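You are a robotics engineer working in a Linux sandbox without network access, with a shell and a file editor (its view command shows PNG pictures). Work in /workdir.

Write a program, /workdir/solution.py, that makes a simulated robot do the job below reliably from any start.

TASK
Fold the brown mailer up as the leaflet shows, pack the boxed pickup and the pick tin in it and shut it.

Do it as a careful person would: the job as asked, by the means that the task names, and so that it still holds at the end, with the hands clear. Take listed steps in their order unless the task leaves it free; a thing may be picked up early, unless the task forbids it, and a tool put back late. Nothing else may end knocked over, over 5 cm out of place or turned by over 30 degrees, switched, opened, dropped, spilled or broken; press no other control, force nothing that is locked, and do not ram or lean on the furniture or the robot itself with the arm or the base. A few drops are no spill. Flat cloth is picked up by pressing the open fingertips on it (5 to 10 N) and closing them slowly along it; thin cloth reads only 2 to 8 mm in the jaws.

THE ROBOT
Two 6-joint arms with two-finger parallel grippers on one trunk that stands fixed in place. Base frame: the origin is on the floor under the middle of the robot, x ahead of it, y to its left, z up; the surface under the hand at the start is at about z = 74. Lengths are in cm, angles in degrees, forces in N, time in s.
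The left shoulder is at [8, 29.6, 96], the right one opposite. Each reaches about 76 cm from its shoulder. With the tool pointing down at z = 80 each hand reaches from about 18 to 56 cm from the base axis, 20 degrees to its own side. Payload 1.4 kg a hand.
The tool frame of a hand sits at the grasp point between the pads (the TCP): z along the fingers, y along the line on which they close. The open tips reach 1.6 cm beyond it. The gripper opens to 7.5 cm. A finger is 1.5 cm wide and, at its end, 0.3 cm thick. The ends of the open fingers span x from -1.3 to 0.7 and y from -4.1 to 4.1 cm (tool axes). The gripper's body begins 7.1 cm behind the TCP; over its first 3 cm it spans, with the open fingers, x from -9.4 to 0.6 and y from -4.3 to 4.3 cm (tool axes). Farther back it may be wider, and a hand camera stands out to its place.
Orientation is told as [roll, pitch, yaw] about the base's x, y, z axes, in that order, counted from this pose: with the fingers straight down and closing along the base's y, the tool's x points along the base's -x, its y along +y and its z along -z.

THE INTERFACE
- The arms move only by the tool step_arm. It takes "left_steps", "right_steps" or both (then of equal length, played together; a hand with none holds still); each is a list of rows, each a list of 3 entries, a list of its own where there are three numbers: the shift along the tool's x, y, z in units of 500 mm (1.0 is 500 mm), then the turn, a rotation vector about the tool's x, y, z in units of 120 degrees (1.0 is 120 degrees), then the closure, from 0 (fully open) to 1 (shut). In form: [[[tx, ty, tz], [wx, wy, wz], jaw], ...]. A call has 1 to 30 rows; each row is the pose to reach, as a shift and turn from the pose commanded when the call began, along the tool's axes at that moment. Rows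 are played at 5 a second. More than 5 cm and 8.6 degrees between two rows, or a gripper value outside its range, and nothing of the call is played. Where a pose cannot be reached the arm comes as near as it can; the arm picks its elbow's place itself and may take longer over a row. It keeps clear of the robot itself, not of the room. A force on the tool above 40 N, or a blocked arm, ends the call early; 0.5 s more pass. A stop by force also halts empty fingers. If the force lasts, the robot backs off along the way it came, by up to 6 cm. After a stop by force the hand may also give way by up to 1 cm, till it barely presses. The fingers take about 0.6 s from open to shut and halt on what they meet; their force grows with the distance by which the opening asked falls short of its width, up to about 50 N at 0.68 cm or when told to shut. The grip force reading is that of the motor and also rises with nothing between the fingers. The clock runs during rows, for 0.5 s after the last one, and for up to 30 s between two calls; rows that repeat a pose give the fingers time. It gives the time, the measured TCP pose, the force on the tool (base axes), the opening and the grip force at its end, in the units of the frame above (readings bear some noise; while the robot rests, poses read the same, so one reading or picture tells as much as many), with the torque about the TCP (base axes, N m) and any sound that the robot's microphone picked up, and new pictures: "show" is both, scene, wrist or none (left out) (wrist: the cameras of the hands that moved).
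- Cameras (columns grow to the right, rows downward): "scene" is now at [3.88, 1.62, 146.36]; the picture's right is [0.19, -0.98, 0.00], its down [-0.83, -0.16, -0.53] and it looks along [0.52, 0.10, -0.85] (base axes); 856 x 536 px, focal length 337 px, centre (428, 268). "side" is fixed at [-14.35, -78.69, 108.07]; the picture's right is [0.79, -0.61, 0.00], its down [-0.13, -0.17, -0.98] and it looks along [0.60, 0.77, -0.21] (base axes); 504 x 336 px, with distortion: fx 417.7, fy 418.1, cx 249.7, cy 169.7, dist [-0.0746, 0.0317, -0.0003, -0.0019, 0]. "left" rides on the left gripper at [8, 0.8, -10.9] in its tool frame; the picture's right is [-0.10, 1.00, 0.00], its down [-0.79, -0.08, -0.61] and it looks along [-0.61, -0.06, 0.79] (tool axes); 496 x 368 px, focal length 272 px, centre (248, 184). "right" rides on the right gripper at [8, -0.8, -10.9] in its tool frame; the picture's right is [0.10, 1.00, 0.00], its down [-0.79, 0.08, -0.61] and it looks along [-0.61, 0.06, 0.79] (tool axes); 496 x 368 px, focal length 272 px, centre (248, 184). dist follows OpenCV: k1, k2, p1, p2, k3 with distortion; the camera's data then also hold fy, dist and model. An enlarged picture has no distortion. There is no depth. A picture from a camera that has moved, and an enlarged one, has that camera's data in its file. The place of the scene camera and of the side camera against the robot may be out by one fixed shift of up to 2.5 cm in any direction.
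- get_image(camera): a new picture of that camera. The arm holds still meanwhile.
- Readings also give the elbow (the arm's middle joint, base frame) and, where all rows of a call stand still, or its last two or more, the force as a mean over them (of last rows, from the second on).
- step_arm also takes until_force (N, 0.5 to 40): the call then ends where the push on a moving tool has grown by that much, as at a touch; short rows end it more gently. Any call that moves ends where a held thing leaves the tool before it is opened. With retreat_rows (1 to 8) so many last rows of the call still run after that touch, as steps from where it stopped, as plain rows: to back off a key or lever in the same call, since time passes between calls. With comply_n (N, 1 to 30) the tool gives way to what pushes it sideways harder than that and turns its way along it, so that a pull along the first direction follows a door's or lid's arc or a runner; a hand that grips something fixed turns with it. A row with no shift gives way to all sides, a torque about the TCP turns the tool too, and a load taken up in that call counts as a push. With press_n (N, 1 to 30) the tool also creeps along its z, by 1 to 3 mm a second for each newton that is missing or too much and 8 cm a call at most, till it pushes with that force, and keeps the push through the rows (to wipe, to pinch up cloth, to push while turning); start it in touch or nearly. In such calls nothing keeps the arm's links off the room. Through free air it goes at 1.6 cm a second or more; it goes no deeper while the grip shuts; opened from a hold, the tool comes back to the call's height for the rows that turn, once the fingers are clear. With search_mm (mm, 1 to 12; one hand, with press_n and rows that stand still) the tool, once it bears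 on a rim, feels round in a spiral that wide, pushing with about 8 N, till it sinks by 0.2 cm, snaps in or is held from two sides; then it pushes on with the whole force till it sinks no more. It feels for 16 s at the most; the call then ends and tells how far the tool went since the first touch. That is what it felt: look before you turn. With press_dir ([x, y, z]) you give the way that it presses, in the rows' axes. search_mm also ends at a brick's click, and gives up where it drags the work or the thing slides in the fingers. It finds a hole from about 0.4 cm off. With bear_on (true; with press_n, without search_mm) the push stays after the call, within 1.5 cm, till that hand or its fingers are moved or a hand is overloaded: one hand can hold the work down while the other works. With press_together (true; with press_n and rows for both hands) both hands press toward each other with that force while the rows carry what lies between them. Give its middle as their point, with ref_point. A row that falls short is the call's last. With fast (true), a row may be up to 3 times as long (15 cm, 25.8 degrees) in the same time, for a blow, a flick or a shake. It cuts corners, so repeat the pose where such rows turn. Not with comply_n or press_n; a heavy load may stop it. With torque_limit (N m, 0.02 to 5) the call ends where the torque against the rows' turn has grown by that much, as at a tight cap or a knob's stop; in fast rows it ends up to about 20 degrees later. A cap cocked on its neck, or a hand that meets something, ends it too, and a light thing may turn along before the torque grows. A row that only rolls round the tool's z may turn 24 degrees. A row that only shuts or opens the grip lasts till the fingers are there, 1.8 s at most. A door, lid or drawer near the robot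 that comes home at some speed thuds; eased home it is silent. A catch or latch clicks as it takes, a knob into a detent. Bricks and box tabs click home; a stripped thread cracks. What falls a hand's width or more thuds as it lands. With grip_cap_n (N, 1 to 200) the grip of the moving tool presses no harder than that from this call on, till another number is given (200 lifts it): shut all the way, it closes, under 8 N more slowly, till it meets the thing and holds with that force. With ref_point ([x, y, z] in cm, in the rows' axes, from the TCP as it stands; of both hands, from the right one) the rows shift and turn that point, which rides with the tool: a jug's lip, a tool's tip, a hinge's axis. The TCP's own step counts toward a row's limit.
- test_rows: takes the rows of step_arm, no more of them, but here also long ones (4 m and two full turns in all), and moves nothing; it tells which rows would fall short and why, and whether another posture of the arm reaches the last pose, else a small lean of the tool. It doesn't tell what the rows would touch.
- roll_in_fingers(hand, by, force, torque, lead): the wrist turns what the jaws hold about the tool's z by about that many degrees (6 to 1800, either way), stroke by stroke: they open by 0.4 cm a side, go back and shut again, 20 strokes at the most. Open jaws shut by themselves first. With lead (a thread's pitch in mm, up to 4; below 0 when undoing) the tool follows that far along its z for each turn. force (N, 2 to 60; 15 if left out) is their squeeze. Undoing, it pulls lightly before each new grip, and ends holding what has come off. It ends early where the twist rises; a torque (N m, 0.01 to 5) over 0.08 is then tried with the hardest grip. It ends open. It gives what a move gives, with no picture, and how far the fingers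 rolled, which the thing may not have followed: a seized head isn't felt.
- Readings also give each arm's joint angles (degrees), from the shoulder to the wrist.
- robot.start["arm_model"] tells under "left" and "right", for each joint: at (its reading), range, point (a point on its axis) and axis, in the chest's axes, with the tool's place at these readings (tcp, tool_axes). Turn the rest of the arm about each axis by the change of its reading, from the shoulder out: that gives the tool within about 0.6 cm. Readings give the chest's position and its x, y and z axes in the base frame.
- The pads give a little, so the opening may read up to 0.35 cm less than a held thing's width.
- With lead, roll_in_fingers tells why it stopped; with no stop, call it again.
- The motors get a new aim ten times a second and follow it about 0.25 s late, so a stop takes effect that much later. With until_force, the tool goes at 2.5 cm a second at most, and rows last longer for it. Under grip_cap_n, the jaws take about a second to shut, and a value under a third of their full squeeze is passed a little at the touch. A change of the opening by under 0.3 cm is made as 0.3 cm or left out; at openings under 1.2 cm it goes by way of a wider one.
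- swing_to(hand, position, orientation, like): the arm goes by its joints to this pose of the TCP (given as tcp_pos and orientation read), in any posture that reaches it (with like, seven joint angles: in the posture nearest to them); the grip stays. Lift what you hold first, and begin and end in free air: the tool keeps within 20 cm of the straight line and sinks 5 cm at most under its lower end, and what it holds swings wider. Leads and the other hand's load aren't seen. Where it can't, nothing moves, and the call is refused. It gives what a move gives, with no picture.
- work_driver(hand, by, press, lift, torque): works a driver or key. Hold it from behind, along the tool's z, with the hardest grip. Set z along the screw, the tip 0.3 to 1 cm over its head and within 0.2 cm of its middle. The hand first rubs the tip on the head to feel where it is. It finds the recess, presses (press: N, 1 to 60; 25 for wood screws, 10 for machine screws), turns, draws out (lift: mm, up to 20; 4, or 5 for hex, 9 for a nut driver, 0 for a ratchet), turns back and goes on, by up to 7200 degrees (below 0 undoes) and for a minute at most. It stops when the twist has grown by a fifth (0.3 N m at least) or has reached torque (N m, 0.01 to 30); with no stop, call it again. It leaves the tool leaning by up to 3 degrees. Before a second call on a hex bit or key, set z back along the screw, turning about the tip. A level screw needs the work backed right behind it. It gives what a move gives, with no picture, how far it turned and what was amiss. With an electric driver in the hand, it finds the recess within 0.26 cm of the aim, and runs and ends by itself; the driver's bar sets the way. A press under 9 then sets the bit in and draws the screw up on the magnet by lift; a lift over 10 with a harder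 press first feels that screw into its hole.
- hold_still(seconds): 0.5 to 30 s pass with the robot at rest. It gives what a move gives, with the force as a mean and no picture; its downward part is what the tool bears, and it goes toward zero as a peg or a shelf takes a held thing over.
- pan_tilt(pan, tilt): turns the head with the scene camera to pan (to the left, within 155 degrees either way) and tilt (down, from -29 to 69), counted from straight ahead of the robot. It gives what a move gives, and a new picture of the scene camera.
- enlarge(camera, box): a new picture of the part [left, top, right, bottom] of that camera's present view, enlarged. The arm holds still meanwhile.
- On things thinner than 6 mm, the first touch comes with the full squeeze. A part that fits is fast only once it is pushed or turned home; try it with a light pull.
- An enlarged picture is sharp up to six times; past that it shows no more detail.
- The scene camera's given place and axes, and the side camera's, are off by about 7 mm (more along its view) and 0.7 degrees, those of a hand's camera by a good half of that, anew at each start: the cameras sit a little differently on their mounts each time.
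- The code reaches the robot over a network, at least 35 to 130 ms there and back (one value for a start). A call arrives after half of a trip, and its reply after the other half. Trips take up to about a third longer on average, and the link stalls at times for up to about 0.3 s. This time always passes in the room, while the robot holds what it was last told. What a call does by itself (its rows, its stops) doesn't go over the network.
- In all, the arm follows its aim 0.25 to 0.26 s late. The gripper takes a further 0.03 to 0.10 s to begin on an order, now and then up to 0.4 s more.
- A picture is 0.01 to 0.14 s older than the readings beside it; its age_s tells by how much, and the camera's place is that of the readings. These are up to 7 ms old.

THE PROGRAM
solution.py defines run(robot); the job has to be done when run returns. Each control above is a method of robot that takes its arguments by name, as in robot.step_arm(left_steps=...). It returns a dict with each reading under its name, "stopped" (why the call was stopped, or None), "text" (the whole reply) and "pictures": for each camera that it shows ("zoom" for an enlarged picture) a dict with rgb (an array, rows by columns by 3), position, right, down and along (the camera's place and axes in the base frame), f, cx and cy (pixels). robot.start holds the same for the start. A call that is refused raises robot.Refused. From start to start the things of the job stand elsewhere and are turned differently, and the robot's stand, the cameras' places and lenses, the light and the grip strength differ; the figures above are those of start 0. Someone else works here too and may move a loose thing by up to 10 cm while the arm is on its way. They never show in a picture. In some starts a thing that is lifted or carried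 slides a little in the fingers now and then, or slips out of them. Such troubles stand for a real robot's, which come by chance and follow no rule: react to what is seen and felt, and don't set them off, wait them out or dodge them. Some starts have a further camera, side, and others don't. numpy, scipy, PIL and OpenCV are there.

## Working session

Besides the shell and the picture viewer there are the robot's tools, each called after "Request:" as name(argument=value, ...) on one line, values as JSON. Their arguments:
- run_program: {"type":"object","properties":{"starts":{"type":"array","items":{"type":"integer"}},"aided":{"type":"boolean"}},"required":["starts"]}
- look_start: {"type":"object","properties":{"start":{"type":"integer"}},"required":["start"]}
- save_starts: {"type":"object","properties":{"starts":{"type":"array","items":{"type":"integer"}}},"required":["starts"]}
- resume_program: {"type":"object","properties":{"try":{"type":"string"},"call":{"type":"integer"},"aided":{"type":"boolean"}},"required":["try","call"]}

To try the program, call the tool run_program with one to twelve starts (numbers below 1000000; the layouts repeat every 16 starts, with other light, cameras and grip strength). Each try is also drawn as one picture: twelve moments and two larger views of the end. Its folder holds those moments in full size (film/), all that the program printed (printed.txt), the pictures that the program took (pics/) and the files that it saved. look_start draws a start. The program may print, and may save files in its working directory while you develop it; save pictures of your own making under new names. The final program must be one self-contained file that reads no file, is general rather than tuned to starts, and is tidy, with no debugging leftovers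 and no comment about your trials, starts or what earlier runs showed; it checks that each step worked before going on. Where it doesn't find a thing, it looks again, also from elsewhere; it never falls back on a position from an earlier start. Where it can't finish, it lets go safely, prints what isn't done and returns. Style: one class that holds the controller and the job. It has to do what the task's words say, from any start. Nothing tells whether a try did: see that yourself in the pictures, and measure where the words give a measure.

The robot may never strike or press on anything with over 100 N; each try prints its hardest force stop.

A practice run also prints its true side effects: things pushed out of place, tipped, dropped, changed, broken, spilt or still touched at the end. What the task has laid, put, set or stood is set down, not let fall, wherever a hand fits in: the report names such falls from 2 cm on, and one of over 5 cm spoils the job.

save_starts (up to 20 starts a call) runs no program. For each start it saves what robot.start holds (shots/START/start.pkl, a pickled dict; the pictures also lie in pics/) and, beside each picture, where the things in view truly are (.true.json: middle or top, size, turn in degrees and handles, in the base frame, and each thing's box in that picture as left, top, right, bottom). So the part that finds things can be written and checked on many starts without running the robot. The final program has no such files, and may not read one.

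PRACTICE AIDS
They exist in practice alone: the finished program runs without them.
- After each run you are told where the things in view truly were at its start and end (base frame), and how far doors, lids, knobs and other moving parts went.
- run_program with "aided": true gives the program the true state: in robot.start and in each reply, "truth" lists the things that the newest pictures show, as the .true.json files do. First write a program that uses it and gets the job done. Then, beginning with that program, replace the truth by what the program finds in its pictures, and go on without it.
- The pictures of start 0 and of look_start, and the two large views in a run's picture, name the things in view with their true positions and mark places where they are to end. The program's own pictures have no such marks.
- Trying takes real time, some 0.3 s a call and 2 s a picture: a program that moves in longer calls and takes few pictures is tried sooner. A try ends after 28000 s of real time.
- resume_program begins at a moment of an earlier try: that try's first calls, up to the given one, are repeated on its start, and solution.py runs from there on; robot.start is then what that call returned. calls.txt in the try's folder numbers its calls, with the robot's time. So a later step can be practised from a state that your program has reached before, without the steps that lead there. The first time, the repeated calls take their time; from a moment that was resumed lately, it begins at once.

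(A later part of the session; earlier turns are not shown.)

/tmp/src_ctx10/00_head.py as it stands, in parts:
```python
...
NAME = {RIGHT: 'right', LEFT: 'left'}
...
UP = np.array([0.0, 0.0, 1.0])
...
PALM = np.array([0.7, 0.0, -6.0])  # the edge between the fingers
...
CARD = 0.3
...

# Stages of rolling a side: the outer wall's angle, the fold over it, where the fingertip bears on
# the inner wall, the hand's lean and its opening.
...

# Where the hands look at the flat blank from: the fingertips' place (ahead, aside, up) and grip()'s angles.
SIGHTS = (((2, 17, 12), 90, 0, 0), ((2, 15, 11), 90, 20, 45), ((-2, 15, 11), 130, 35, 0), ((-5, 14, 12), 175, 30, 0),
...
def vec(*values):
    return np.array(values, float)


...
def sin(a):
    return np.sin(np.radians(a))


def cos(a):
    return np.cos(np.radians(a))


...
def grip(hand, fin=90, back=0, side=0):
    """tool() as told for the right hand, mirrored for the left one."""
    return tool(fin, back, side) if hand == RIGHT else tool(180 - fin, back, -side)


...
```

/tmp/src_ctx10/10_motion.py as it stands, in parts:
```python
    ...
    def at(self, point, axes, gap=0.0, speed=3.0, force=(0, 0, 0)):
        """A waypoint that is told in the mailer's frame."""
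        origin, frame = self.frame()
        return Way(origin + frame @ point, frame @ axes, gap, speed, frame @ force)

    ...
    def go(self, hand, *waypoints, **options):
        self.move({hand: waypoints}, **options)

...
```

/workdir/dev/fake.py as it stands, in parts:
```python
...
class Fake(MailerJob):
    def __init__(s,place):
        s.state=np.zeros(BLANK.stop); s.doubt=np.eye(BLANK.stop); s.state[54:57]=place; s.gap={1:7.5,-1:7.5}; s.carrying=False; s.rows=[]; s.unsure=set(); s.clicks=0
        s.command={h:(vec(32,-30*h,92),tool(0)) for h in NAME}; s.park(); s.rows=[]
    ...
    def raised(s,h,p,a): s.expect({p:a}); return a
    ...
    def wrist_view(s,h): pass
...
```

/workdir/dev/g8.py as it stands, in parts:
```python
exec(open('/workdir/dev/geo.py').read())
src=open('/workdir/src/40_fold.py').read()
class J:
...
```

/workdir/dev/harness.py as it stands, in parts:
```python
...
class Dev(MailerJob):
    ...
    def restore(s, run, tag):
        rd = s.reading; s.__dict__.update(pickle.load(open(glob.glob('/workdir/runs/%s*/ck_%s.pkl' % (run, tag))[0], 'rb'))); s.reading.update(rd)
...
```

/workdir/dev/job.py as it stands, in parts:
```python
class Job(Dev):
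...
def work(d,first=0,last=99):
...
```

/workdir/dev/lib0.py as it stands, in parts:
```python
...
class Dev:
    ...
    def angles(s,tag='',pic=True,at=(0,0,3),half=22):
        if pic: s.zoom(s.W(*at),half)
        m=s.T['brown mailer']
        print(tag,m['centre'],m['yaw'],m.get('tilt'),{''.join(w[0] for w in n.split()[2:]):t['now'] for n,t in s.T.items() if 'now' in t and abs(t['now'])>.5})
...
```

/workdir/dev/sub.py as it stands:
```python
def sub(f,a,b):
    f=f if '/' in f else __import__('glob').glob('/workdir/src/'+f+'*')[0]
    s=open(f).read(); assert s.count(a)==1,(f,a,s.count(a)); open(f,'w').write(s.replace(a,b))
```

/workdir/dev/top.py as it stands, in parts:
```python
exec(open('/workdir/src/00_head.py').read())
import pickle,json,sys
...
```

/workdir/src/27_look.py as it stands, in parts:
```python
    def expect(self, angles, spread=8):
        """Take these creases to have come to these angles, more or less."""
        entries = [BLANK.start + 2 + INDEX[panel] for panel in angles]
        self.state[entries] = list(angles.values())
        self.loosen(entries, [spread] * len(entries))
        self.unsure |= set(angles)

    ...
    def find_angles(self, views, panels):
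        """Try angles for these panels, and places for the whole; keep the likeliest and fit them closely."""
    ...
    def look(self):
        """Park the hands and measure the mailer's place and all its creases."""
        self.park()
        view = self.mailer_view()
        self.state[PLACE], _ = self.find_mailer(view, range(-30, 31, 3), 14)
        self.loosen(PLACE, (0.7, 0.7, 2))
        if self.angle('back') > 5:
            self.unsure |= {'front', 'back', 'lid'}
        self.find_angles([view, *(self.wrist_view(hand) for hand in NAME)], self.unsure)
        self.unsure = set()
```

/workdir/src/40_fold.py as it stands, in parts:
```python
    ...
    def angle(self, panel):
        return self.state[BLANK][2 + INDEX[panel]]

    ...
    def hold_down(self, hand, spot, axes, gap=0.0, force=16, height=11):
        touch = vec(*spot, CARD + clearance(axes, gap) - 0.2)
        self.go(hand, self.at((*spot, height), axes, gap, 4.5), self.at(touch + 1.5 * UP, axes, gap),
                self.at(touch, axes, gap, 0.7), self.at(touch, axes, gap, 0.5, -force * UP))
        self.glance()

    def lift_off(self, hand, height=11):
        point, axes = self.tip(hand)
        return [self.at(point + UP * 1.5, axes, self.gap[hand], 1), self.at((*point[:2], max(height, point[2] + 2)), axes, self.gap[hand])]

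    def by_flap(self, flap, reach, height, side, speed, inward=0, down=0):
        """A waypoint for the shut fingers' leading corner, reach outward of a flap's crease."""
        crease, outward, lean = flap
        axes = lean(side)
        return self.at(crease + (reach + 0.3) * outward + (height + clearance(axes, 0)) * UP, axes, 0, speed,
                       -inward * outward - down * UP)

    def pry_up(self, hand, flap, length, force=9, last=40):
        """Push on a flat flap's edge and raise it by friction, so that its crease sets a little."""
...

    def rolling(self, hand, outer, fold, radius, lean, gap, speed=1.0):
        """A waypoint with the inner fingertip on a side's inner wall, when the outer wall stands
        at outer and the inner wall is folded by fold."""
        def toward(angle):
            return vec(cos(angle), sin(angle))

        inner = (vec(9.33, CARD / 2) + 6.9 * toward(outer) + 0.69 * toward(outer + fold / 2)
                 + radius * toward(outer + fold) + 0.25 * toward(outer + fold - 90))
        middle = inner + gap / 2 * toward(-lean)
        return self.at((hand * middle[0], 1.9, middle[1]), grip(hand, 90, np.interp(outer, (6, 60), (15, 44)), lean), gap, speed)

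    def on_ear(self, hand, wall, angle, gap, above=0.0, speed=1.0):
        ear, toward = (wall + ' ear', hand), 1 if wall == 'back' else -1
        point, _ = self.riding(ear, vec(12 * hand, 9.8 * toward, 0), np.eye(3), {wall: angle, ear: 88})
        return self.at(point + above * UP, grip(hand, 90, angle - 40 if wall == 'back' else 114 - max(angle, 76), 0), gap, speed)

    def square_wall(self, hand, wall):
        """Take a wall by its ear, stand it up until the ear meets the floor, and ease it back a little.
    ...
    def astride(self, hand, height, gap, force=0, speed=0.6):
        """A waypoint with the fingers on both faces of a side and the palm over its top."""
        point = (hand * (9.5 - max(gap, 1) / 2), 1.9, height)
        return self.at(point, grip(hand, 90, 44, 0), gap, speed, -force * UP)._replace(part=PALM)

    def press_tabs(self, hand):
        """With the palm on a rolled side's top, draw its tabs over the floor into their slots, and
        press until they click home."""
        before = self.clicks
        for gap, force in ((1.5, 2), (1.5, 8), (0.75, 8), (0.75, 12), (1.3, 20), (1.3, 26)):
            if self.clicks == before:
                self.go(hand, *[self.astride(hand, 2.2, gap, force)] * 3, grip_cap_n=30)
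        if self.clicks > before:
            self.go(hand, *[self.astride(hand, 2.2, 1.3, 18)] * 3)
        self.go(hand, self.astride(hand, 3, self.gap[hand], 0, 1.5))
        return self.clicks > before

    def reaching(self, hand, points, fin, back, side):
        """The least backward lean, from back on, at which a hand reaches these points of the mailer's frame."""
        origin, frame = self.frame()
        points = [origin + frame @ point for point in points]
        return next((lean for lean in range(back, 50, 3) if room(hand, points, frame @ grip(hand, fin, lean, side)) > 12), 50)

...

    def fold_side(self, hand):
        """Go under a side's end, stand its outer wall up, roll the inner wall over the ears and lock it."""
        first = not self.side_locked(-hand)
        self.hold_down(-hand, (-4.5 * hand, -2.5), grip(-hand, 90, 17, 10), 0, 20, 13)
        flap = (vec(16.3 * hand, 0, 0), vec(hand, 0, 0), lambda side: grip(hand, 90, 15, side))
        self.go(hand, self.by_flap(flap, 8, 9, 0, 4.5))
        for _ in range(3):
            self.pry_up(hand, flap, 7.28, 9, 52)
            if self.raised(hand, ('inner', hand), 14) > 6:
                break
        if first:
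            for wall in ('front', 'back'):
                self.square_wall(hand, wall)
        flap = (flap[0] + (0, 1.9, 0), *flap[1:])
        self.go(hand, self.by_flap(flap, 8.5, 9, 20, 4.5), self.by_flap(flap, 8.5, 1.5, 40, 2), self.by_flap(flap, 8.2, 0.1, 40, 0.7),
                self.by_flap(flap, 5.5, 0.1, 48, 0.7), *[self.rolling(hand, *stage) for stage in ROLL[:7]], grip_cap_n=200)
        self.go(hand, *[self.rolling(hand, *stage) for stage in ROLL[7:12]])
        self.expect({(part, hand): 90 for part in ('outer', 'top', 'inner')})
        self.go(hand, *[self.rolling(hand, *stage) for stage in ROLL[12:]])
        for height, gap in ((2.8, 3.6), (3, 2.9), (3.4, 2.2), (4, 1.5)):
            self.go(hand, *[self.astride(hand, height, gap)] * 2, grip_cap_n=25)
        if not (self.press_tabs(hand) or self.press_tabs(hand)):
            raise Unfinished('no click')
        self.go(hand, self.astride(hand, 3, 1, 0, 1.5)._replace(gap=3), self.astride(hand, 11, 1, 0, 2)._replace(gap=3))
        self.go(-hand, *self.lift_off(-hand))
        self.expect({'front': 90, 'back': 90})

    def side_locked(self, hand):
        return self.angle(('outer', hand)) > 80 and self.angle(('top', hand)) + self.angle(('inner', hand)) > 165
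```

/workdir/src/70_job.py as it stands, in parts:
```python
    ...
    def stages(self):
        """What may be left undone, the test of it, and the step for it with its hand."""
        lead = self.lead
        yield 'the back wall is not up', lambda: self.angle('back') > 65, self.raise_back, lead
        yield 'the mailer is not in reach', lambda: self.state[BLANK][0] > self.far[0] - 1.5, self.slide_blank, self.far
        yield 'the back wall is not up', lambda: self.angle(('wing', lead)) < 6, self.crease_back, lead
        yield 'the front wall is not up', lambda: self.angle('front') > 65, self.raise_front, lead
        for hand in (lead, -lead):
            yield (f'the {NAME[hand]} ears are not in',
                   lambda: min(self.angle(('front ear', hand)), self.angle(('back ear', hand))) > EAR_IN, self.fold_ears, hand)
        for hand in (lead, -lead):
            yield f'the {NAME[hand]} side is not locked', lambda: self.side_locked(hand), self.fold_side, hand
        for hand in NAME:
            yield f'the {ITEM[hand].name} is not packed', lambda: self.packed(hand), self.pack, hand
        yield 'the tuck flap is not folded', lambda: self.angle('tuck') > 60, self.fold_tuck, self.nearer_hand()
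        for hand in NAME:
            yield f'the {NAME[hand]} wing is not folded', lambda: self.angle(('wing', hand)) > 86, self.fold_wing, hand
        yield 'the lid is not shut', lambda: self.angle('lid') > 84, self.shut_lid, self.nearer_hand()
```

Request:
resume_program(try="089_start13", call=240, aided=true)

```text
start 13: the program ran to its end; ended at 516 s after 64 calls; force stops 0; side effects: spares box is still touched; spares box right side is still touched; spares box right inner is still touched; picture: runs/090_start13/film.png
truly, at the start (base frame, cm): brown mailer middle [35.2, -3.3, 74.1], turned -79.0 degrees; boxed pickup middle [46.8, 24.4, 75.3], turned -12.0 degrees; brown mailer inside top [35.6, -3.2, 74.3], turned -79.0 degrees; pick tin middle [36.5, -35.6, 74.8], turned 139.0 degrees; brown mailer left outer wall middle [32.9, 9.3, 74.1], turned to -0.0 degrees (shut 90.0, open 0.0); brown mailer left wall top middle [32.2, 13.0, 74.1], turned to 0.0 degrees (shut 90.0, open 0.0); brown mailer left front ear middle [24.3, 6.4, 74.1], turned to -0.0 degrees (shut 90.0, open 0.0); brown mailer left inner wall middle [31.5, 16.6, 74.1], turned to 0.0 degrees (shut 90.0, open 0.0); brown mailer left back ear middle [41.9, 9.6, 74.1], turned to 0.0 degrees (shut 90.0, open 0.0); brown mailer front wall middle [26.3, -5.0, 74.1], turned to 0.0 degrees (shut 90.0, open 0.0); brown mailer back wall middle [44.2, -1.6, 74.1], turned to -0.0 degrees (shut 90.0, open 0.0); brown mailer right wall top middle [38.3, -19.6, 74.1], turned to 0.0 degrees (shut 90.0, open 0.0); brown mailer right inner wall middle [38.9, -23.3, 74.1], turned to 0.0 degrees (shut 90.0, open 0.0); brown mailer right front ear middle [28.5, -16.3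, 74.1], turned to -0.0 degrees (shut 90.0, open 0.0); brown mailer right outer wall middle [37.6, -15.9, 74.1], turned to -0.0 degrees (shut 90.0, open 0.0); brown mailer left lid wing middle [51.0, 10.6, 74.1], turned to 0.0 degrees (shut 90.0, open 0.0)
truly, at the end (base frame, cm): brown mailer middle [39.2, 0.0, 74.1], turned -83.0 degrees; brown mailer inside top [39.5, 0.1, 74.3], turned -83.0 degrees; pick tin middle [41.5, -40.0, 74.8], turned 129.0 degrees; brown mailer right inner wall middle [40.2, -8.4, 78.0], turned to 117.5 degrees (shut 90.0, open 0.0); brown mailer right outer wall middle [40.3, -9.2, 77.6], turned to 90.1 degrees (shut 90.0, open 0.0); brown mailer right wall top middle [40.2, -8.9, 81.2], turned to 58.6 degrees (shut 90.0, open 0.0); brown mailer left front ear middle [34.9, 8.4, 77.5], turned to 92.5 degrees (shut 90.0, open 0.0); brown mailer right front ear middle [37.0, -9.3, 77.5], turned to 89.7 degrees (shut 90.0, open 0.0); brown mailer front wall middle [33.4, -0.7, 77.6], turned to 88.3 degrees (shut 90.0, open 0.0); brown mailer left back ear middle [41.3, 9.4, 77.5], turned to 88.2 degrees (shut 90.0, open 0.0); brown mailer left outer wall middle [37.6, 12.7, 74.2], turned to 0.0 degrees (shut 90.0, open 0.0); brown mailer back wall middle [44.9, 0.7, 77.6], turned to 88.4 degrees (shut 90.0, open 0.0); brown mailer right lid wing middle [46.4, -10.0, 86.5], turned to -2.3 degrees (shut 90.0, open 0.0); brown mailer left wall top middle [37.2, 16.5, 74.2], turned to 0.1 degrees (shut 90.0, open 0.0); brown mailer lid middle [45.0, 0.7, 86.5], turned to 1.3 degrees (shut 90.0, open 0.0); brown mailer left lid wing middle [43.7, 11.4, 86.5], turned to -0.3 degrees (shut 90.0, open 0.0)
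truly, parts that move: brown mailer left outer wall turns from 90 (shut) to 0 (open) degrees: -0 at the start, -0 to 0.1 on the way, 0 at the end; brown mailer left wall top turns from 90 (shut) to 0 (open) degrees: 0 at the start, 0 to 0.1 on the way, 0.1 at the end; brown mailer left front ear turns from 90 (shut) to 0 (open) degrees: -0 at the start, -57.4 to 157.2 on the way, 92.5 at the end; brown mailer left inner wall turns from 90 (shut) to 0 (open) degrees: 0 at the start, 0 to 0.3 on the way, 0.3 at the end; brown mailer left back ear turns from 90 (shut) to 0 (open) degrees: 0 at the start, -27.1 to 150.2 on the way, 88.2 at the end; brown mailer front wall turns from 90 (shut) to 0 (open) degrees: 0 at the start, 0 to 154.7 on the way, 88.3 at the end; brown mailer back wall turns from 90 (shut) to 0 (open) degrees: -0 at the start, -0 to 92.4 on the way, 88.4 at the end; brown mailer right wall top turns from 90 (shut) to 0 (open) degrees: 0 at the start, 0 to 69.8 on the way, 58.6 at the end
```

```bash
cd /workdir && dev/l 1
```

```text
== runs/090_start13
   244 fold:1177 R [24.6  0.   9.4] F [ 1. -4.  1.] w 0.0 Ro=0 Rt=0 Ri=0 front=82.5 back=68.8  
  pried Ri 17/14
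   262 fold:1186 R [7.2 2.3 7.6] F [ 2. -0. -0.] w 7.49 Ro=90 Rt=20 Ri=40 front=88.3 back=88.4  
   264 fold:1188 R [8.3 2.6 5.3] F [ 1.  0. -0.] w 6.53 Ro=90 Rt=28 Ri=85 front=88.3 back=88.4  
   266 fold:1190 R [8.  2.6 4.6] F [ 1. -2.  4.] w 3.55 Ro=87 Rt=26 Ri=113 front=88.3 back=88.4  
   268 fold:1192 R [7.6 2.5 3.4] F [ 2. -1.  3.] w 3.55 Ro=89 Rt=24 Ri=123 front=88.3 back=88.4  
   270 fold:1192 R [8.  2.5 3.5] F [-1.  3. -0.] w 2.91 Ro=90 Rt=24 Ri=129 front=88.3 back=88.4  
  STOP 271 fold_side:1192 stopped in row 2 (right hand): the held thing left the tool; the comma
   273 fold:1192 R [8.4 2.3 3.6] F [-1.  3. -2.] w 2.11 Ro=90 Rt=27 Ri=133 front=88.3 back=88.4  
   275 fold:1192 R [8.7 1.8 3.7] F [-1.  4. -4.] w 1.63 Ro=90 Rt=37 Ri=130 front=88.3 back=88.4 off 0.1 -0.4 -1 
  STOP 276 press_tabs:1052 stopped in row 6 (right hand): the held thing left the tool; the comma
   278 pres:1052 R [8.8 2.2 2.5] F [ 1. -2.  5.] w 1.47 Ro=90 Rt=48 Ri=125 front=88.3 back=88.4 off 0.1 -0.4 -1 
   280 pres:1052 R [8.9 2.1 2.2] F [1. 2. 6.] w 1.47 Ro=90 Rt=49 Ri=124 front=88.3 back=88.4 off 0.1 -0.4 -1 
   282 pres:1052 R [9.2 2.1 2.2] F [-1.  2.  4.] w 0.86 Ro=90 Rt=57 Ri=122 front=88.3 back=88.5 off 0.1 -0.4 -1 
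   284 pres:1052 R [9.2 2.1 2.1] F [-2.  3.  9.] w 0.86 Ro=90 Rt=59 Ri=121 front=88.4 back=88.5 off 0.1 -0.4 -1 
   286 pres:1052 R [9.1 1.8 1.9] F [-1.  2. 15.] w 1.31 Ro=90 Rt=64 Ri=111 front=88.3 back=88.5 off 0.1 -0.4 -1 
   288 pres:1052 R [9.3 1.6 1.6] F [ 1.  1. 21.] w 1.31 Ro=90 Rt=70 Ri=106 front=88.3 back=88.5 off 0.1 -0.4 -1 
   290 pres:1055 R [8.9 1.6 2.5] F [ 0. -1. -4.] w 1.31 Ro=90 Rt=59 Ri=116 front=88.3 back=88.5 off 0.1 -0.4 -1 
   292 pres:1052 R [8.9 1.6 2. ] F [ 1. -3.  7.] w 1.34 Ro=90 Rt=58 Ri=117 front=88.3 back=88.5 off 0.1 -0.4 -1 
   294 pres:1052 R [9.  1.6 1.9] F [ 2. -4. 11.] w 1.31 Ro=90 Rt=64 Ri=112 front=88.3 back=88.5 off 0.1 -0.4 -1 
   296 pres:1052 R [9.3 1.6 1.9] F [ 1. -1. 11.] w 0.86 Ro=90 Rt=67 Ri=113 front=88.3 back=88.5 off 0.1 -0.4 -1 
   298 pres:1052 R [9.2 1.5 1.9] F [ 2. -6. 13.] w 0.86 Ro=90 Rt=67 Ri=113 front=88.3 back=88.5 off 0.1 -0.4 -1 
   300 pres:1052 R [9.1 1.4 1.7] F [ 2. -2. 22.] w 1.34 Ro=90 Rt=69 Ri=110 front=88.3 back=88.4 off 0.1 -0.4 -1 
   302 pres:1052 R [9.4 1.1 1.3] F [ 1. -3. 27.] w 1.34 Ro=90 Rt=69 Ri=110 front=88.3 back=88.4 off 0.1 -0.4 -1 
   304 pres:1055 R [9.  1.6 2.6] F [-1.  2. -5.] w 1.28 Ro=90 Rt=59 Ri=117 front=88.3 back=88.4 off 0.1 -0.3 -1 
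NOT DONE no click
```

```bash
cd /workdir && python3 - <<'EOF'
import sys; sys.path.insert(0,'dev')
from sub import sub
s=open('src/00_head.py').read()
a=s.index("# Stages of rolling"); b=s.index("# Where the hands look")
s=s[:a]+'''# Stages of rolling a side: the angles of its three creases, where the fingertip bears on the inner wall,
# the hand's lean and its opening. While the fingertip draws away from the creases, the top one bends.
ROLL = ((6, 5, 20, 4.8, 52, 0), (15, 10, 27, 4.6, 55, 0), (30, 12, 30, 4.5, 60, 2), (45, 14, 30, 4.5, 62, 5),
        (60, 15, 30, 4.5, 62, 7.5), (75, 16, 30, 4.5, 58, 7.5), (89, 20, 30, 4.6, 50, 7.5), (90, 35, 32, 4.8, 42, 7.5),
        (90, 50, 33, 5, 35, 7.5), (90, 65, 34, 5.1, 30, 7.5), (90, 80, 36, 5.1, 25, 7.5), (90, 82, 50, 4.7, 15, 6),
        (90, 82, 65, 4.4, 8, 4.5), (90, 80, 80, 4.2, 2, 3), (90, 78, 87, 4, 0, 2.2), (90, 75, 97, 3.8, 0, 1.5))

'''+s[b:]
open('src/00_head.py','w').write(s)
s=open('src/40_fold.py').read()
a=s.index("    def rolling("); b=s.index("    def on_ear(")
s=s[:a]+'''    def rolling(self, hand, outer, top, inner, radius, lean, gap):
        """A waypoint with the inner fingertip on a side's inner wall, when its creases stand at these angles."""
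        def toward(angle):
            return vec(hand * cos(angle), 0, sin(angle))

        onward = toward(outer + top + inner + 90)
        point = (vec(9.33 * hand, 1.9, CARD / 2) + 6.9 * toward(outer) + 0.69 * toward(outer + top)
                 + radius * toward(outer + top + inner) - 0.25 * onward + gap / 2 * toward(-lean))
        push = np.interp(top + inner, (40, 60, 145, 165), (0, 2, 2, 0))
        return self.at(point, grip(hand, 90, np.interp(outer, (6, 60), (15, 44)), lean), gap, 1, push * onward)

'''+s[b:]
open('src/40_fold.py','w').write(s)
sub('40','''*[self.rolling(hand, *stage) for stage in ROLL[:7]], grip_cap_n=200)
        self.go(hand, *[self.rolling(hand, *stage) for stage in ROLL[7:12]])
        self.expect({(part, hand): 90 for part in ('outer', 'top', 'inner')})
        self.go(hand, *[self.rolling(hand, *stage) for stage in ROLL[12:]])
        for height, gap in ((2.8, 3.6), (3, 2.9), (3.4, 2.2), (4, 1.5)):
            self.go(hand, *[self.astride(hand, height, gap)] * 2, grip_cap_n=25)
''','''*[self.rolling(hand, *stage) for stage in ROLL[:3]], grip_cap_n=200)
        for stage in ROLL[3:]:
            self.go(hand, self.rolling(hand, *stage), grip_cap_n=200 if stage[-1] > 2.5 else 25)
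        self.expect({(part, hand): 90 for part in ('outer', 'top', 'inner')})
''')
sub('40',"((1.5, 2), (1.5, 8), (0.75, 8), (0.75, 12), (1.3, 20), (1.3, 26))","((1.5, 2), (1.5, 10), (0.75, 10), (0.75, 18), (1.5, 22), (0.75, 22), (1.3, 26))")
EOF
dev/mk r
```

```text
(no output)
```

Request:
resume_program(try="089_start13", call=240, aided=true)

```text
start 13: the program ran to its end; ended at 513 s after 69 calls; force stops 1, the hardest at 41 N; side effects: none; picture: runs/091_start13/film.png
truly, at the start (base frame, cm): brown mailer middle [35.2, -3.3, 74.1], turned -79.0 degrees; boxed pickup middle [46.8, 24.4, 75.3], turned -12.0 degrees; brown mailer inside top [35.6, -3.2, 74.3], turned -79.0 degrees; pick tin middle [36.5, -35.6, 74.8], turned 139.0 degrees; brown mailer left outer wall middle [32.9, 9.3, 74.1], turned to -0.0 degrees (shut 90.0, open 0.0); brown mailer left wall top middle [32.2, 13.0, 74.1], turned to 0.0 degrees (shut 90.0, open 0.0); brown mailer left front ear middle [24.3, 6.4, 74.1], turned to -0.0 degrees (shut 90.0, open 0.0); brown mailer left inner wall middle [31.5, 16.6, 74.1], turned to 0.0 degrees (shut 90.0, open 0.0); brown mailer left back ear middle [41.9, 9.6, 74.1], turned to 0.0 degrees (shut 90.0, open 0.0); brown mailer front wall middle [26.3, -5.0, 74.1], turned to 0.0 degrees (shut 90.0, open 0.0); brown mailer back wall middle [44.2, -1.6, 74.1], turned to -0.0 degrees (shut 90.0, open 0.0); brown mailer right wall top middle [38.3, -19.6, 74.1], turned to 0.0 degrees (shut 90.0, open 0.0); brown mailer right inner wall middle [38.9, -23.3, 74.1], turned to 0.0 degrees (shut 90.0, open 0.0); brown mailer right front ear middle [28.5, -16.3, 74.1], turned to -0.0 degrees (shut 90.0, open 0.0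); brown mailer right outer wall middle [37.6, -15.9, 74.1], turned to -0.0 degrees (shut 90.0, open 0.0); brown mailer left lid wing middle [51.0, 10.6, 74.1], turned to 0.0 degrees (shut 90.0, open 0.0)
truly, at the end (base frame, cm): brown mailer middle [39.6, 0.2, 74.1], turned -81.0 degrees; boxed pickup middle [41.4, 42.5, 75.3], turned 20.0 degrees; brown mailer inside top [40.0, 0.3, 74.3], turned -81.0 degrees; pick tin middle [41.5, -40.0, 74.8], turned 129.0 degrees; brown mailer left inner wall middle [36.5, 20.3, 74.2], turned to 0.3 degrees (shut 90.0, open 0.0); brown mailer left lid wing middle [43.8, 11.8, 86.5], turned to -0.3 degrees (shut 90.0, open 0.0); brown mailer right wall top middle [41.7, -13.1, 79.9], turned to 54.1 degrees (shut 90.0, open 0.0); brown mailer right inner wall middle [41.3, -10.1, 81.8], turned to 46.7 degrees (shut 90.0, open 0.0); brown mailer left wall top middle [37.1, 16.6, 74.2], turned to 0.1 degrees (shut 90.0, open 0.0); brown mailer right lid wing middle [47.2, -9.5, 86.5], turned to -2.3 degrees (shut 90.0, open 0.0); brown mailer right outer wall middle [41.4, -11.1, 76.9], turned to 51.6 degrees (shut 90.0, open 0.0); brown mailer right front ear middle [37.8, -9.2, 77.5], turned to 89.1 degrees (shut 90.0, open 0.0); brown mailer left outer wall middle [37.6, 12.9, 74.2], turned to 0.2 degrees (shut 90.0, open 0.0); brown mailer left back ear middle [41.4, 9.7, 77.5], turned to 88.1 degrees (shut 90.0, open 0.0); brown mailer left front ear middle [35.0, 8.5, 77.5], turned to 92.4 degrees (shut 90.0, open 0.0); brown mailer right back ear middle [44.2, -8.2, 77.5], turned to 89.1 degrees (shut 90.0, open 0.0)
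truly, parts that move: brown mailer left outer wall turns from 90 (shut) to 0 (open) degrees: -0 at the start, -0 to 0.2 on the way, 0.2 at the end; brown mailer left wall top turns from 90 (shut) to 0 (open) degrees: 0 at the start, 0 to 0.1 on the way, 0.1 at the end; brown mailer left front ear turns from 90 (shut) to 0 (open) degrees: -0 at the start, -0 to 92.5 on the way, 92.4 at the end; brown mailer left inner wall turns from 90 (shut) to 0 (open) degrees: 0 at the start, 0 to 0.3 on the way, 0.3 at the end; brown mailer left back ear turns from 90 (shut) to 0 (open) degrees: 0 at the start, 0 to 88.2 on the way, 88.1 at the end; brown mailer front wall turns from 90 (shut) to 0 (open) degrees: 0 at the start, 0 to 92 on the way, 88.1 at the end; brown mailer back wall turns from 90 (shut) to 0 (open) degrees: -0 at the start, -0 to 92.4 on the way, 88.4 at the end; brown mailer right wall top turns from 90 (shut) to 0 (open) degrees: 0 at the start, 0 to 98.7 on the way, 54.1 at the end
```

```bash
cd /workdir && dev/l 1
```

```text
== runs/091_start13
   244 fold:1177 R [24.6  0.   9.4] F [ 1. -3.  1.] w 0.0 Ro=0 Rt=0 Ri=0 front=82.5 back=68.8  
  pried Ri 17/14
   261 fold:1186 R [18.2  2.1  7.3] F [ 3.  3. -2.] w 1.95 Ro=28 Rt=13 Ri=31 front=88.1 back=88.4  
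   263 fold:1189 R [16.2  1.9  8. ] F [ 2.  3. -4.] w 4.99 Ro=47 Rt=11 Ri=27 front=88.1 back=88.4  
   265 fold:1189 R [13.8  2.   8.2] F [2. 1. 1.] w 7.49 Ro=64 Rt=11 Ri=27 front=88.1 back=88.4  
   267 fold:1189 R [11.1  2.1  8.6] F [ 1.  1. -2.] w 7.49 Ro=79 Rt=10 Ri=25 front=88.1 back=88.4  
   269 fold:1189 R [8.5 2.1 8.1] F [ 2.  1. -2.] w 7.49 Ro=90 Rt=15 Ri=32 front=88.1 back=88.4  
   271 fold:1189 R [7.5 2.  7.4] F [ 1. -2.  2.] w 7.49 Ro=90 Rt=26 Ri=40 front=88.1 back=88.4  
   273 fold:1189 R [7.  1.9 6.4] F [ 1. -0.  2.] w 7.49 Ro=90 Rt=40 Ri=42 front=88.1 back=88.4  
   275 fold:1189 R [7. 2. 5.] F [ 1. -2.  4.] w 7.49 Ro=90 Rt=56 Ri=43 front=88.1 back=88.4  
   277 fold:1189 R [7.6 2.  3.7] F [ 0. -2.  2.] w 7.49 Ro=90 Rt=74 Ri=43 front=88.1 back=88.4  
   279 fold:1189 R [8.1 2.1 3.5] F [-2.  2. -0.] w 6.02 Ro=88 Rt=87 Ri=46 front=88.1 back=88.4  
   281 fold:1189 R [8.2 2.1 3.5] F [-2. -1. -2.] w 4.54 Ro=88 Rt=88 Ri=54 front=88.1 back=88.4  
   283 fold:1189 R [8.2 2.1 3.6] F [ 1. -3.  2.] w 2.98 Ro=89 Rt=92 Ri=59 front=88.1 back=88.4  
   285 fold:1189 R [8.4 2.1 3.7] F [ 1. -2.  1.] w 2.21 Ro=90 Rt=99 Ri=62 front=88.1 back=88.4  
   287 fold:1189 R [8.4 2.1 3.7] F [ 1. -1. -0.] w 2.05 Ro=90 Rt=96 Ri=65 front=88.1 back=88.4  
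   289 pres:1052 R [8.4 2.7 3.4] F [  3. -14.  22.] w 2.05 Ro=90 Rt=93 Ri=70 front=88.1 back=88.4 off -0.2 0.3 2 
   291 pres:1052 R [8.5 2.6 3.1] F [  4. -15.  26.] w 2.02 Ro=90 Rt=92 Ri=71 front=88.1 back=88.4 off -0.2 0.3 2 
   293 pres:1052 R [8.5 2.6 3.2] F [  2. -13.  28.] w 2.02 Ro=90 Rt=92 Ri=71 front=88.1 back=88.4 off -0.2 0.3 2 
   295 pres:1052 R [8.7 2.4 2.7] F [  3. -16.  32.] w 1.92 Ro=90 Rt=89 Ri=75 front=88.1 back=88.4 off -0.2 0.3 2 
   297 pres:1052 R [8.7 2.3 2.6] F [  4. -13.  34.] w 1.92 Ro=90 Rt=87 Ri=77 front=88.1 back=88.4 off -0.2 0.3 2 
   299 pres:1052 R [8.7 2.3 2.7] F [  2. -12.  32.] w 1.89 Ro=90 Rt=87 Ri=78 front=88.1 back=88.4 off -0.2 0.3 2 
  STOP 300 press_tabs:1052 stopped in row 4 (right hand): the force on the tool passed its limit 
   301 pres:1052 R [8.4 3.2 3.6] F [ 4. -6.  8.] w 1.66 Ro=90 Rt=79 Ri=89 front=88.1 back=88.5 off -0.3 0.6 3 
  upset stopped in row 4 (right hand): the force on the tool passed its limit at 41 N (the readings are from after the stop); the commanded pose is now the measured one w 1.66 0.0
fold_sideR 309 (39.6 0.2 -81)    front=88 back=88 Rfe=105/89! Rbe=-5/89! Ro=56/52! Rt=36/54! Ri=65/47! Lbe=89
NOT DONE the right side is not locked
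```

```bash
cd /workdir && python3 - <<'EOF'
import sys; sys.path.insert(0,'dev')
from sub import sub
sub('00','''(90, 80, 36, 5.1, 25, 7.5), (90, 82, 50, 4.7, 15, 6),
        (90, 82, 65, 4.4, 8, 4.5), (90, 80, 80, 4.2, 2, 3), (90, 78, 87, 4, 0, 2.2), (90, 75, 97, 3.8, 0, 1.5))''',
'''(90, 80, 38, 5.1, 22, 7), (90, 88, 46, 5, 8, 5.3),
        (90, 92, 58, 4.8, -5, 4))''')
sub('40','''    def astride(self, hand, height, gap, force=0, speed=0.6):
        """A waypoint with the fingers on both faces of a side and the palm over its top."""
        point = (hand * (9.5 - max(gap, 1) / 2), 1.9, height)
        return self.at(point, grip(hand, 90, 44, 0), gap, speed, -force * UP)._replace(part=PALM)''',
'''    def astride(self, hand, height, gap, force=0, speed=0.6, lean=0):
        """A waypoint with the fingers on both faces of a side and the palm over its top."""
        point = (hand * (9.5 - max(gap, 1) / 2 - 4 * sin(min(lean, 0))), 1.9, height)
        return self.at(point, grip(hand, 90, 44, lean), gap, speed, -force * UP)._replace(part=PALM)''')
sub('40','''grip_cap_n=200 if stage[-1] > 2.5 else 25)
''','''grip_cap_n=200)
        for height, gap, lean in ((2.7, 3.2, -6), (2.8, 2.6, -4), (2.9, 2, 0), (3, 1.6, 4), (3, 1.3, 3)):
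            self.go(hand, *[self.astride(hand, height, gap, lean=lean)] * 2, grip_cap_n=20)
''')
sub('40','''*[self.rolling(hand, *stage) for stage in ROLL[:3]], grip_cap_n=200)
        for stage in ROLL[3:]:''','''*[self.rolling(hand, *stage) for stage in ROLL[:10]], grip_cap_n=200)
        for stage in ROLL[10:]:''')
EOF
dev/mk r
```

```text
(no output)
```

Request:
resume_program(try="089_start13", call=240, aided=true)

```text
start 13: the program ran to its end; ended at 568 s after 108 calls; force stops 0; side effects: none; picture: runs/092_start13/film.png
truly, at the start (base frame, cm): brown mailer middle [35.2, -3.3, 74.1], turned -79.0 degrees; boxed pickup middle [46.8, 24.4, 75.3], turned -12.0 degrees; brown mailer inside top [35.6, -3.2, 74.3], turned -79.0 degrees; pick tin middle [36.5, -35.6, 74.8], turned 139.0 degrees; brown mailer left outer wall middle [32.9, 9.3, 74.1], turned to -0.0 degrees (shut 90.0, open 0.0); brown mailer left wall top middle [32.2, 13.0, 74.1], turned to 0.0 degrees (shut 90.0, open 0.0); brown mailer left front ear middle [24.3, 6.4, 74.1], turned to -0.0 degrees (shut 90.0, open 0.0); brown mailer left inner wall middle [31.5, 16.6, 74.1], turned to 0.0 degrees (shut 90.0, open 0.0); brown mailer left back ear middle [41.9, 9.6, 74.1], turned to 0.0 degrees (shut 90.0, open 0.0); brown mailer front wall middle [26.3, -5.0, 74.1], turned to 0.0 degrees (shut 90.0, open 0.0); brown mailer back wall middle [44.2, -1.6, 74.1], turned to -0.0 degrees (shut 90.0, open 0.0); brown mailer right wall top middle [38.3, -19.6, 74.1], turned to 0.0 degrees (shut 90.0, open 0.0); brown mailer right inner wall middle [38.9, -23.3, 74.1], turned to 0.0 degrees (shut 90.0, open 0.0); brown mailer right front ear middle [28.5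, -16.3, 74.1], turned to -0.0 degrees (shut 90.0, open 0.0); brown mailer right outer wall middle [37.6, -15.9, 74.1], turned to -0.0 degrees (shut 90.0, open 0.0); brown mailer left lid wing middle [51.0, 10.6, 74.1], turned to 0.0 degrees (shut 90.0, open 0.0)
truly, at the end (base frame, cm): brown mailer middle [39.4, 0.1, 74.1], turned -82.0 degrees; boxed pickup middle [41.4, 42.5, 75.3], turned 20.0 degrees; brown mailer inside top [39.8, 0.2, 74.3], turned -82.0 degrees; pick tin middle [41.5, -40.0, 74.8], turned 129.0 degrees; brown mailer left lid wing middle [43.5, 11.6, 86.5], turned to -0.3 degrees (shut 90.0, open 0.0); brown mailer left wall top middle [38.1, 9.0, 81.1], turned to 85.5 degrees (shut 90.0, open 0.0); brown mailer right lid wing middle [46.8, -9.7, 86.5], turned to -2.3 degrees (shut 90.0, open 0.0); brown mailer right wall top middle [40.7, -8.8, 81.1], turned to 85.8 degrees (shut 90.0, open 0.0); brown mailer right front ear middle [37.6, -9.3, 77.5], turned to 89.5 degrees (shut 90.0, open 0.0); brown mailer left outer wall middle [38.0, 9.4, 77.6], turned to 89.6 degrees (shut 90.0, open 0.0); brown mailer right outer wall middle [40.8, -9.1, 77.6], turned to 89.6 degrees (shut 90.0, open 0.0); brown mailer left back ear middle [41.2, 9.5, 77.5], turned to 89.5 degrees (shut 90.0, open 0.0); brown mailer left inner wall middle [38.1, 8.7, 77.7], turned to 93.8 degrees (shut 90.0, open 0.0); brown mailer left front ear middle [34.9, 8.6, 77.5], turned to 89.5 degrees (shut 90.0, open 0.0); brown mailer right inner wall middle [40.7, -8.4, 77.7], turned to 93.6 degrees (shut 90.0, open 0.0); brown mailer right back ear middle [43.9, -8.3, 77.5], turned to 89.5 degrees (shut 90.0, open 0.0)
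truly, parts that move: brown mailer left outer wall turns from 90 (shut) to 0 (open) degrees: -0 at the start, -0 to 90.3 on the way, 89.6 at the end; brown mailer left wall top turns from 90 (shut) to 0 (open) degrees: 0 at the start, 0 to 99.5 on the way, 85.5 at the end; brown mailer left front ear turns from 90 (shut) to 0 (open) degrees: -0 at the start, -0 to 92.5 on the way, 89.5 at the end; brown mailer left inner wall turns from 90 (shut) to 0 (open) degrees: 0 at the start, 0 to 101.2 on the way, 93.8 at the end; brown mailer left back ear turns from 90 (shut) to 0 (open) degrees: 0 at the start, 0 to 90 on the way, 89.5 at the end; brown mailer front wall turns from 90 (shut) to 0 (open) degrees: 0 at the start, 0 to 92 on the way, 89.3 at the end; brown mailer back wall turns from 90 (shut) to 0 (open) degrees: -0 at the start, -0 to 92.4 on the way, 88.5 at the end; brown mailer right wall top turns from 90 (shut) to 0 (open) degrees: 0 at the start, 0 to 99.4 on the way, 85.8 at the end
```

```bash
cd /workdir && dev/l 1
```

```text
== runs/092_start13
   244 fold:1177 R [24.6 -0.   9.4] F [ 1. -2.  1.] w 0.0 Ro=0 Rt=0 Ri=0 front=82.5 back=68.8  
  pried Ri 17/14
   262 fold:1186 R [6.9 2.  5.3] F [ 1. -2.  2.] w 7.49 Ro=90 Rt=54 Ri=42 front=88.1 back=88.3 off -0.0 -0.0 1 
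   264 fold:1189 R [7.4 2.  3.8] F [ 1. -2.  2.] w 7.01 Ro=90 Rt=76 Ri=43 front=88.1 back=88.3 off -0.0 -0.0 1 
   266 fold:1189 R [7.7 2.  3.5] F [-1.  1.  1.] w 5.31 Ro=88 Rt=90 Ri=45 front=88.1 back=88.3 off -0.0 -0.0 1 
   268 fold:1189 R [8.  2.1 3.4] F [ 1. -3.  3.] w 4.0 Ro=89 Rt=98 Ri=49 front=88.1 back=88.3 off -0.0 -0.0 1 
   270 fold:1191 R [8.2 2.3 3. ] F [ 1. -4.  3.] w 3.17 Ro=90 Rt=99 Ri=56 front=88.1 back=88.3 off -0.0 -0.0 1 
   272 fold:1191 R [8.4 2.3 3.1] F [-2.  1.  1.] w 2.56 Ro=90 Rt=97 Ri=63 front=88.1 back=88.3 off -0.0 -0.0 1 
   274 fold:1191 R [8.5 2.3 3.2] F [-2.  4.  0.] w 2.11 Ro=89 Rt=91 Ri=74 front=88.1 back=88.3 off -0.0 -0.0 1 
   276 fold:1191 R [8.7 2.3 3.2] F [-2.  2. -0.] w 1.76 Ro=89 Rt=82 Ri=86 front=88.1 back=88.3 off -0.1 -0.1 1 
   278 fold:1191 R [8.7 2.2 3.2] F [-2.  4. -1.] w 1.7 Ro=89 Rt=81 Ri=87 front=88.1 back=88.3 off -0.1 -0.1 1 
   280 pres:1052 R [8.7 2.3 3. ] F [  3. -13.  18.] w 1.7 Ro=90 Rt=77 Ri=92 front=88.1 back=88.3 off -0.0 -0.0 1 
   282 pres:1052 R [8.8 2.3 2.7] F [  1. -10.  21.] w 1.66 Ro=90 Rt=76 Ri=94 front=88.1 back=88.3 off -0.0 -0.0 1 
   284 pres:1052 R [9.1 2.4 2.6] F [ 0. -4. 11.] w 0.93 Ro=90 Rt=77 Ri=103 front=87.5 back=87.8 off -0.0 -0.0 1 
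  heard 285 press_tabs:1052  click, click
   286 pres:1052 R [9.2 2.2 2.3] F [ 1. -1. 16.] w 0.93 Ro=90 Rt=80 Ri=100 front=87.8 back=87.8 off -0.0 -0.0 1 
   288 pres:1054 R [9.2 1.4 1.7] F [ 1. -0. 11.] w 1.38 Ro=90 Rt=86 Ri=94 front=88.0 back=87.9 off -0.0 -0.0 1 
   290 pres:1055 R [8.8 1.9 3.1] F [ 1.  0. -3.] w 1.31 Ro=90 Rt=86 Ri=94 front=88.1 back=88.0 off -0.0 -0.0 1 
   292 fold:1195 R [ 9.1  1.9 11. ] F [ 0. -1. -2.] w 3.01 Ro=90 Rt=86 Ri=94 front=88.1 back=88.0 off -0.0 -0.0 1 
   294 fold:1196 L [-5.1 -3.  10.9] F [ 0.  0. -2.] w 0.0 Ro=90 Rt=86 Ri=94 front=88.1 back=88.1 off -0.2 -0.1 1 
fold_sideR 299 (39.3 0.3 -81)    front=87 back=89 Rfe=93/90! Ro=90 Rt=96/86! Ri=87/94! Lfe=88/92! Lbe=98/88!
   303 fold:1177 L [-24.6   0.1   9.2] F [-0. -0.  1.] w 0.0 Lo=0 Lt=0 Li=0 front=88.1 back=88.1  
  pried Li 17/12
   311 fold:1186 L [-7.   2.1  4.9] F [-2. -1.  3.] w 7.49 Lo=90 Lt=65 Li=35 front=88.1 back=88.1  
   313 fold:1189 L [-7.4  2.   3.7] F [-1. -1.  3.] w 7.01 Lo=90 Lt=86 Li=33 front=88.1 back=88.1  
   315 fold:1189 L [-7.5  2.1  3.5] F [-1. -0.  1.] w 5.31 Lo=89 Lt=98 Li=36 front=88.1 back=88.1  
   317 fold:1189 L [-7.8  2.2  3.3] F [-1. -1.  3.] w 4.03 Lo=89 Lt=98 Li=50 front=88.1 back=88.1  
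   319 fold:1191 L [-8.   2.2  2.9] F [2. 0. 1.] w 3.17 Lo=90 Lt=99 Li=57 front=88.2 back=88.1  
   321 fold:1191 L [-8.2  2.3  3. ] F [3. 1. 0.] w 2.66 Lo=90 Lt=98 Li=62 front=88.2 back=88.1  
   323 fold:1191 L [-8.3  2.3  3.1] F [-2. -1. -0.] w 2.21 Lo=90 Lt=92 Li=71 front=88.2 back=88.1  
   325 fold:1191 L [-8.5  2.3  3.2] F [ 1.  2. -3.] w 1.82 Lo=89 Lt=84 Li=84 front=88.2 back=88.1  
   327 fold:1191 L [-8.4  2.1  3.1] F [-3. -2.  3.] w 1.79 Lo=89 Lt=83 Li=85 front=88.2 back=88.1  
   329 pres:1052 L [-8.6  2.3  2.9] F [ -5. -11.  19.] w 1.79 Lo=90 Lt=79 Li=89 front=88.2 back=88.1  
   331 pres:1052 L [-8.7  2.2  2.8] F [ -4. -11.  26.] w 1.73 Lo=90 Lt=77 Li=92 front=88.2 back=88.1  
   333 pres:1052 L [-9.   2.3  2.5] F [-0. -3. 12.] w 0.93 Lo=90 Lt=79 Li=101 front=88.0 back=88.1  
  heard 334 press_tabs:1052  click, click
   335 pres:1052 L [-9.2  2.2  2.2] F [ 1. -2. 17.] w 0.93 Lo=90 Lt=80 Li=100 front=89.0 back=88.4  
   337 pres:1054 L [-9.2  1.7  1.7] F [-1.  1. 12.] w 1.34 Lo=90 Lt=86 Li=95 front=89.1 back=88.5  
   339 pres:1055 L [-8.9  1.9  2.9] F [ 3.  2. -2.] w 1.31 Lo=90 Lt=86 Li=94 front=89.2 back=88.5  
   341 fold:1195 L [-9.  2. 11.] F [-0.  0. -2.] w 3.01 Lo=90 Lt=86 Li=94 front=89.2 back=88.5  
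   343 fold:1196 R [ 4.8 -2.7 11. ] F [-1. -0. -1.] w 0.0 Lo=90 Lt=86 Li=94 front=89.3 back=88.5  
fold_sideL 348 (39.4 0.1 -82)    Rfe=93/90! Rt=95/86! Ri=86/94! Lbe=97/90! Lo=89 Lt=95/86! Li=88/94!
```

```bash
cd /workdir && cp -r src old/src_092 && python3 - <<'EOF'
import sys; sys.path.insert(0,'dev')
from sub import sub
s=open('src/40_fold.py').read()
a=s.index("    def press_tabs("); b=s.index("    def reaching(")
s=s[:a]+'''    def press_tabs(self, hand):
        """Close a rolled side. Its tabs drag on the floor, so the hand rolls outward, which lifts the inner
        finger. Then the palm presses on its top, and the jaws draw the tabs over their slots, until they click."""
        before = self.clicks
        for height, gap, lean in ((2.7, 3.2, -6), (2.8, 2.6, -6), (2.9, 2.1, -3), (3, 1.6, 0), (3, 1.2, 3), (3, 0.75, 3)):
            self.go(hand, *[self.astride(hand, height, gap, lean=lean)] * 2, grip_cap_n=25)
        for gap, force in ((1.3, 3), (1.3, 12), (0.75, 12), (0.75, 18), (1.5, 22), (0.75, 22), (1.3, 26)):
            if self.clicks == before:
                self.go(hand, *[self.astride(hand, 2.3, gap, force)] * 3, grip_cap_n=30)
        if self.clicks > before:
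            self.locked.add(hand)
            self.go(hand, *[self.astride(hand, 2.3, 1.3, 18)] * 3)
        self.go(hand, self.astride(hand, 3, self.gap[hand], 0, 1.5))

'''+s[b:]
a=s.index("    def fold_side(")
s=s[:a]+'''    def fold_side(self, hand):
        """Go under a side's end, stand its outer wall up, roll the inner wall over the ears and lock it."""
        def flap(y):
            return vec(16.3 * hand, y, 0), vec(hand, 0, 0), lambda side: grip(hand, 90, 15, side)

        parts = [(part, hand) for part in ('outer', 'top', 'inner')]
        self.hold_down(-hand, (-4.5 * hand, -2.5), grip(-hand, 90, 17, 10), 0, 20, 13)
        self.go(hand, self.by_flap(flap(0), 8, 9, 0, 4.5))
        for _ in range(3 if sum(map(self.angle, parts)) < 25 else 0):
            self.pry_up(hand, flap(0), 7.28, 9, 52)
            if self.raised(hand, parts[2], 14) > 6:
                break
        if not self.locked and self.angle(parts[0]) < 25:
            for wall in ('front', 'back'):
                self.square_wall(hand, wall)
        self.expect(dict(zip(parts, (50, 50, 45))), 30)
        self.go(hand, *[self.by_flap(flap(1.9), *way) for way in ((8.5, 9, 20, 4.5), (8.5, 1.5, 40, 2), (8.2, 0.1, 40, 0.7), (5.5, 0.1, 48, 0.7))],
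                *[self.rolling(hand, *stage) for stage in ROLL], grip_cap_n=200)
        for _ in range(2):
            if hand not in self.locked:
                self.press_tabs(hand)
        if hand in self.locked:
            self.go(hand, self.astride(hand, 3, 1, 0, 1.5)._replace(gap=3), self.astride(hand, 11, 1, 0, 2)._replace(gap=3))
            self.expect({'front': 89, 'back': 89, **dict(zip(parts, (90, 86, 94)))}, 1)
        else:
            self.go(hand, *[self.rolling(hand, *stage) for stage in ROLL[:4:-1]], grip_cap_n=200)
        self.go(-hand, *self.lift_off(-hand))
'''
open('src/40_fold.py','w').write(s)
sub('70',"lambda: self.side_locked(hand)","lambda: hand in self.locked")
sub('00',"        self.unsure = set()\n","        self.unsure, self.locked = set(), set()\n")
sub('27',"""        self.find_angles([view, *(self.wrist_view(hand) for hand in NAME)], self.unsure)""",
"""        self.unsure -= {(part, hand) for part in ('outer', 'top', 'inner') for hand in self.locked}
        self.find_angles([view, *(self.wrist_view(hand) for hand in NAME)], self.unsure)""")
EOF
sed -i 's/s.unsure=set(); s.clicks=0/s.unsure=set(); s.locked=set(); s.clicks=0/' dev/fake.py
cat > dev/r.py <<'EOF'
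def run(robot):
    d=Job(robot); d.restore('089_start13','7'); d.give_up=1
    d.watch=['outer','top','inner']; d.watching=('press_tabs',); work(d,7,99)
EOF
dev/mk r
```

```text
(no output)
```

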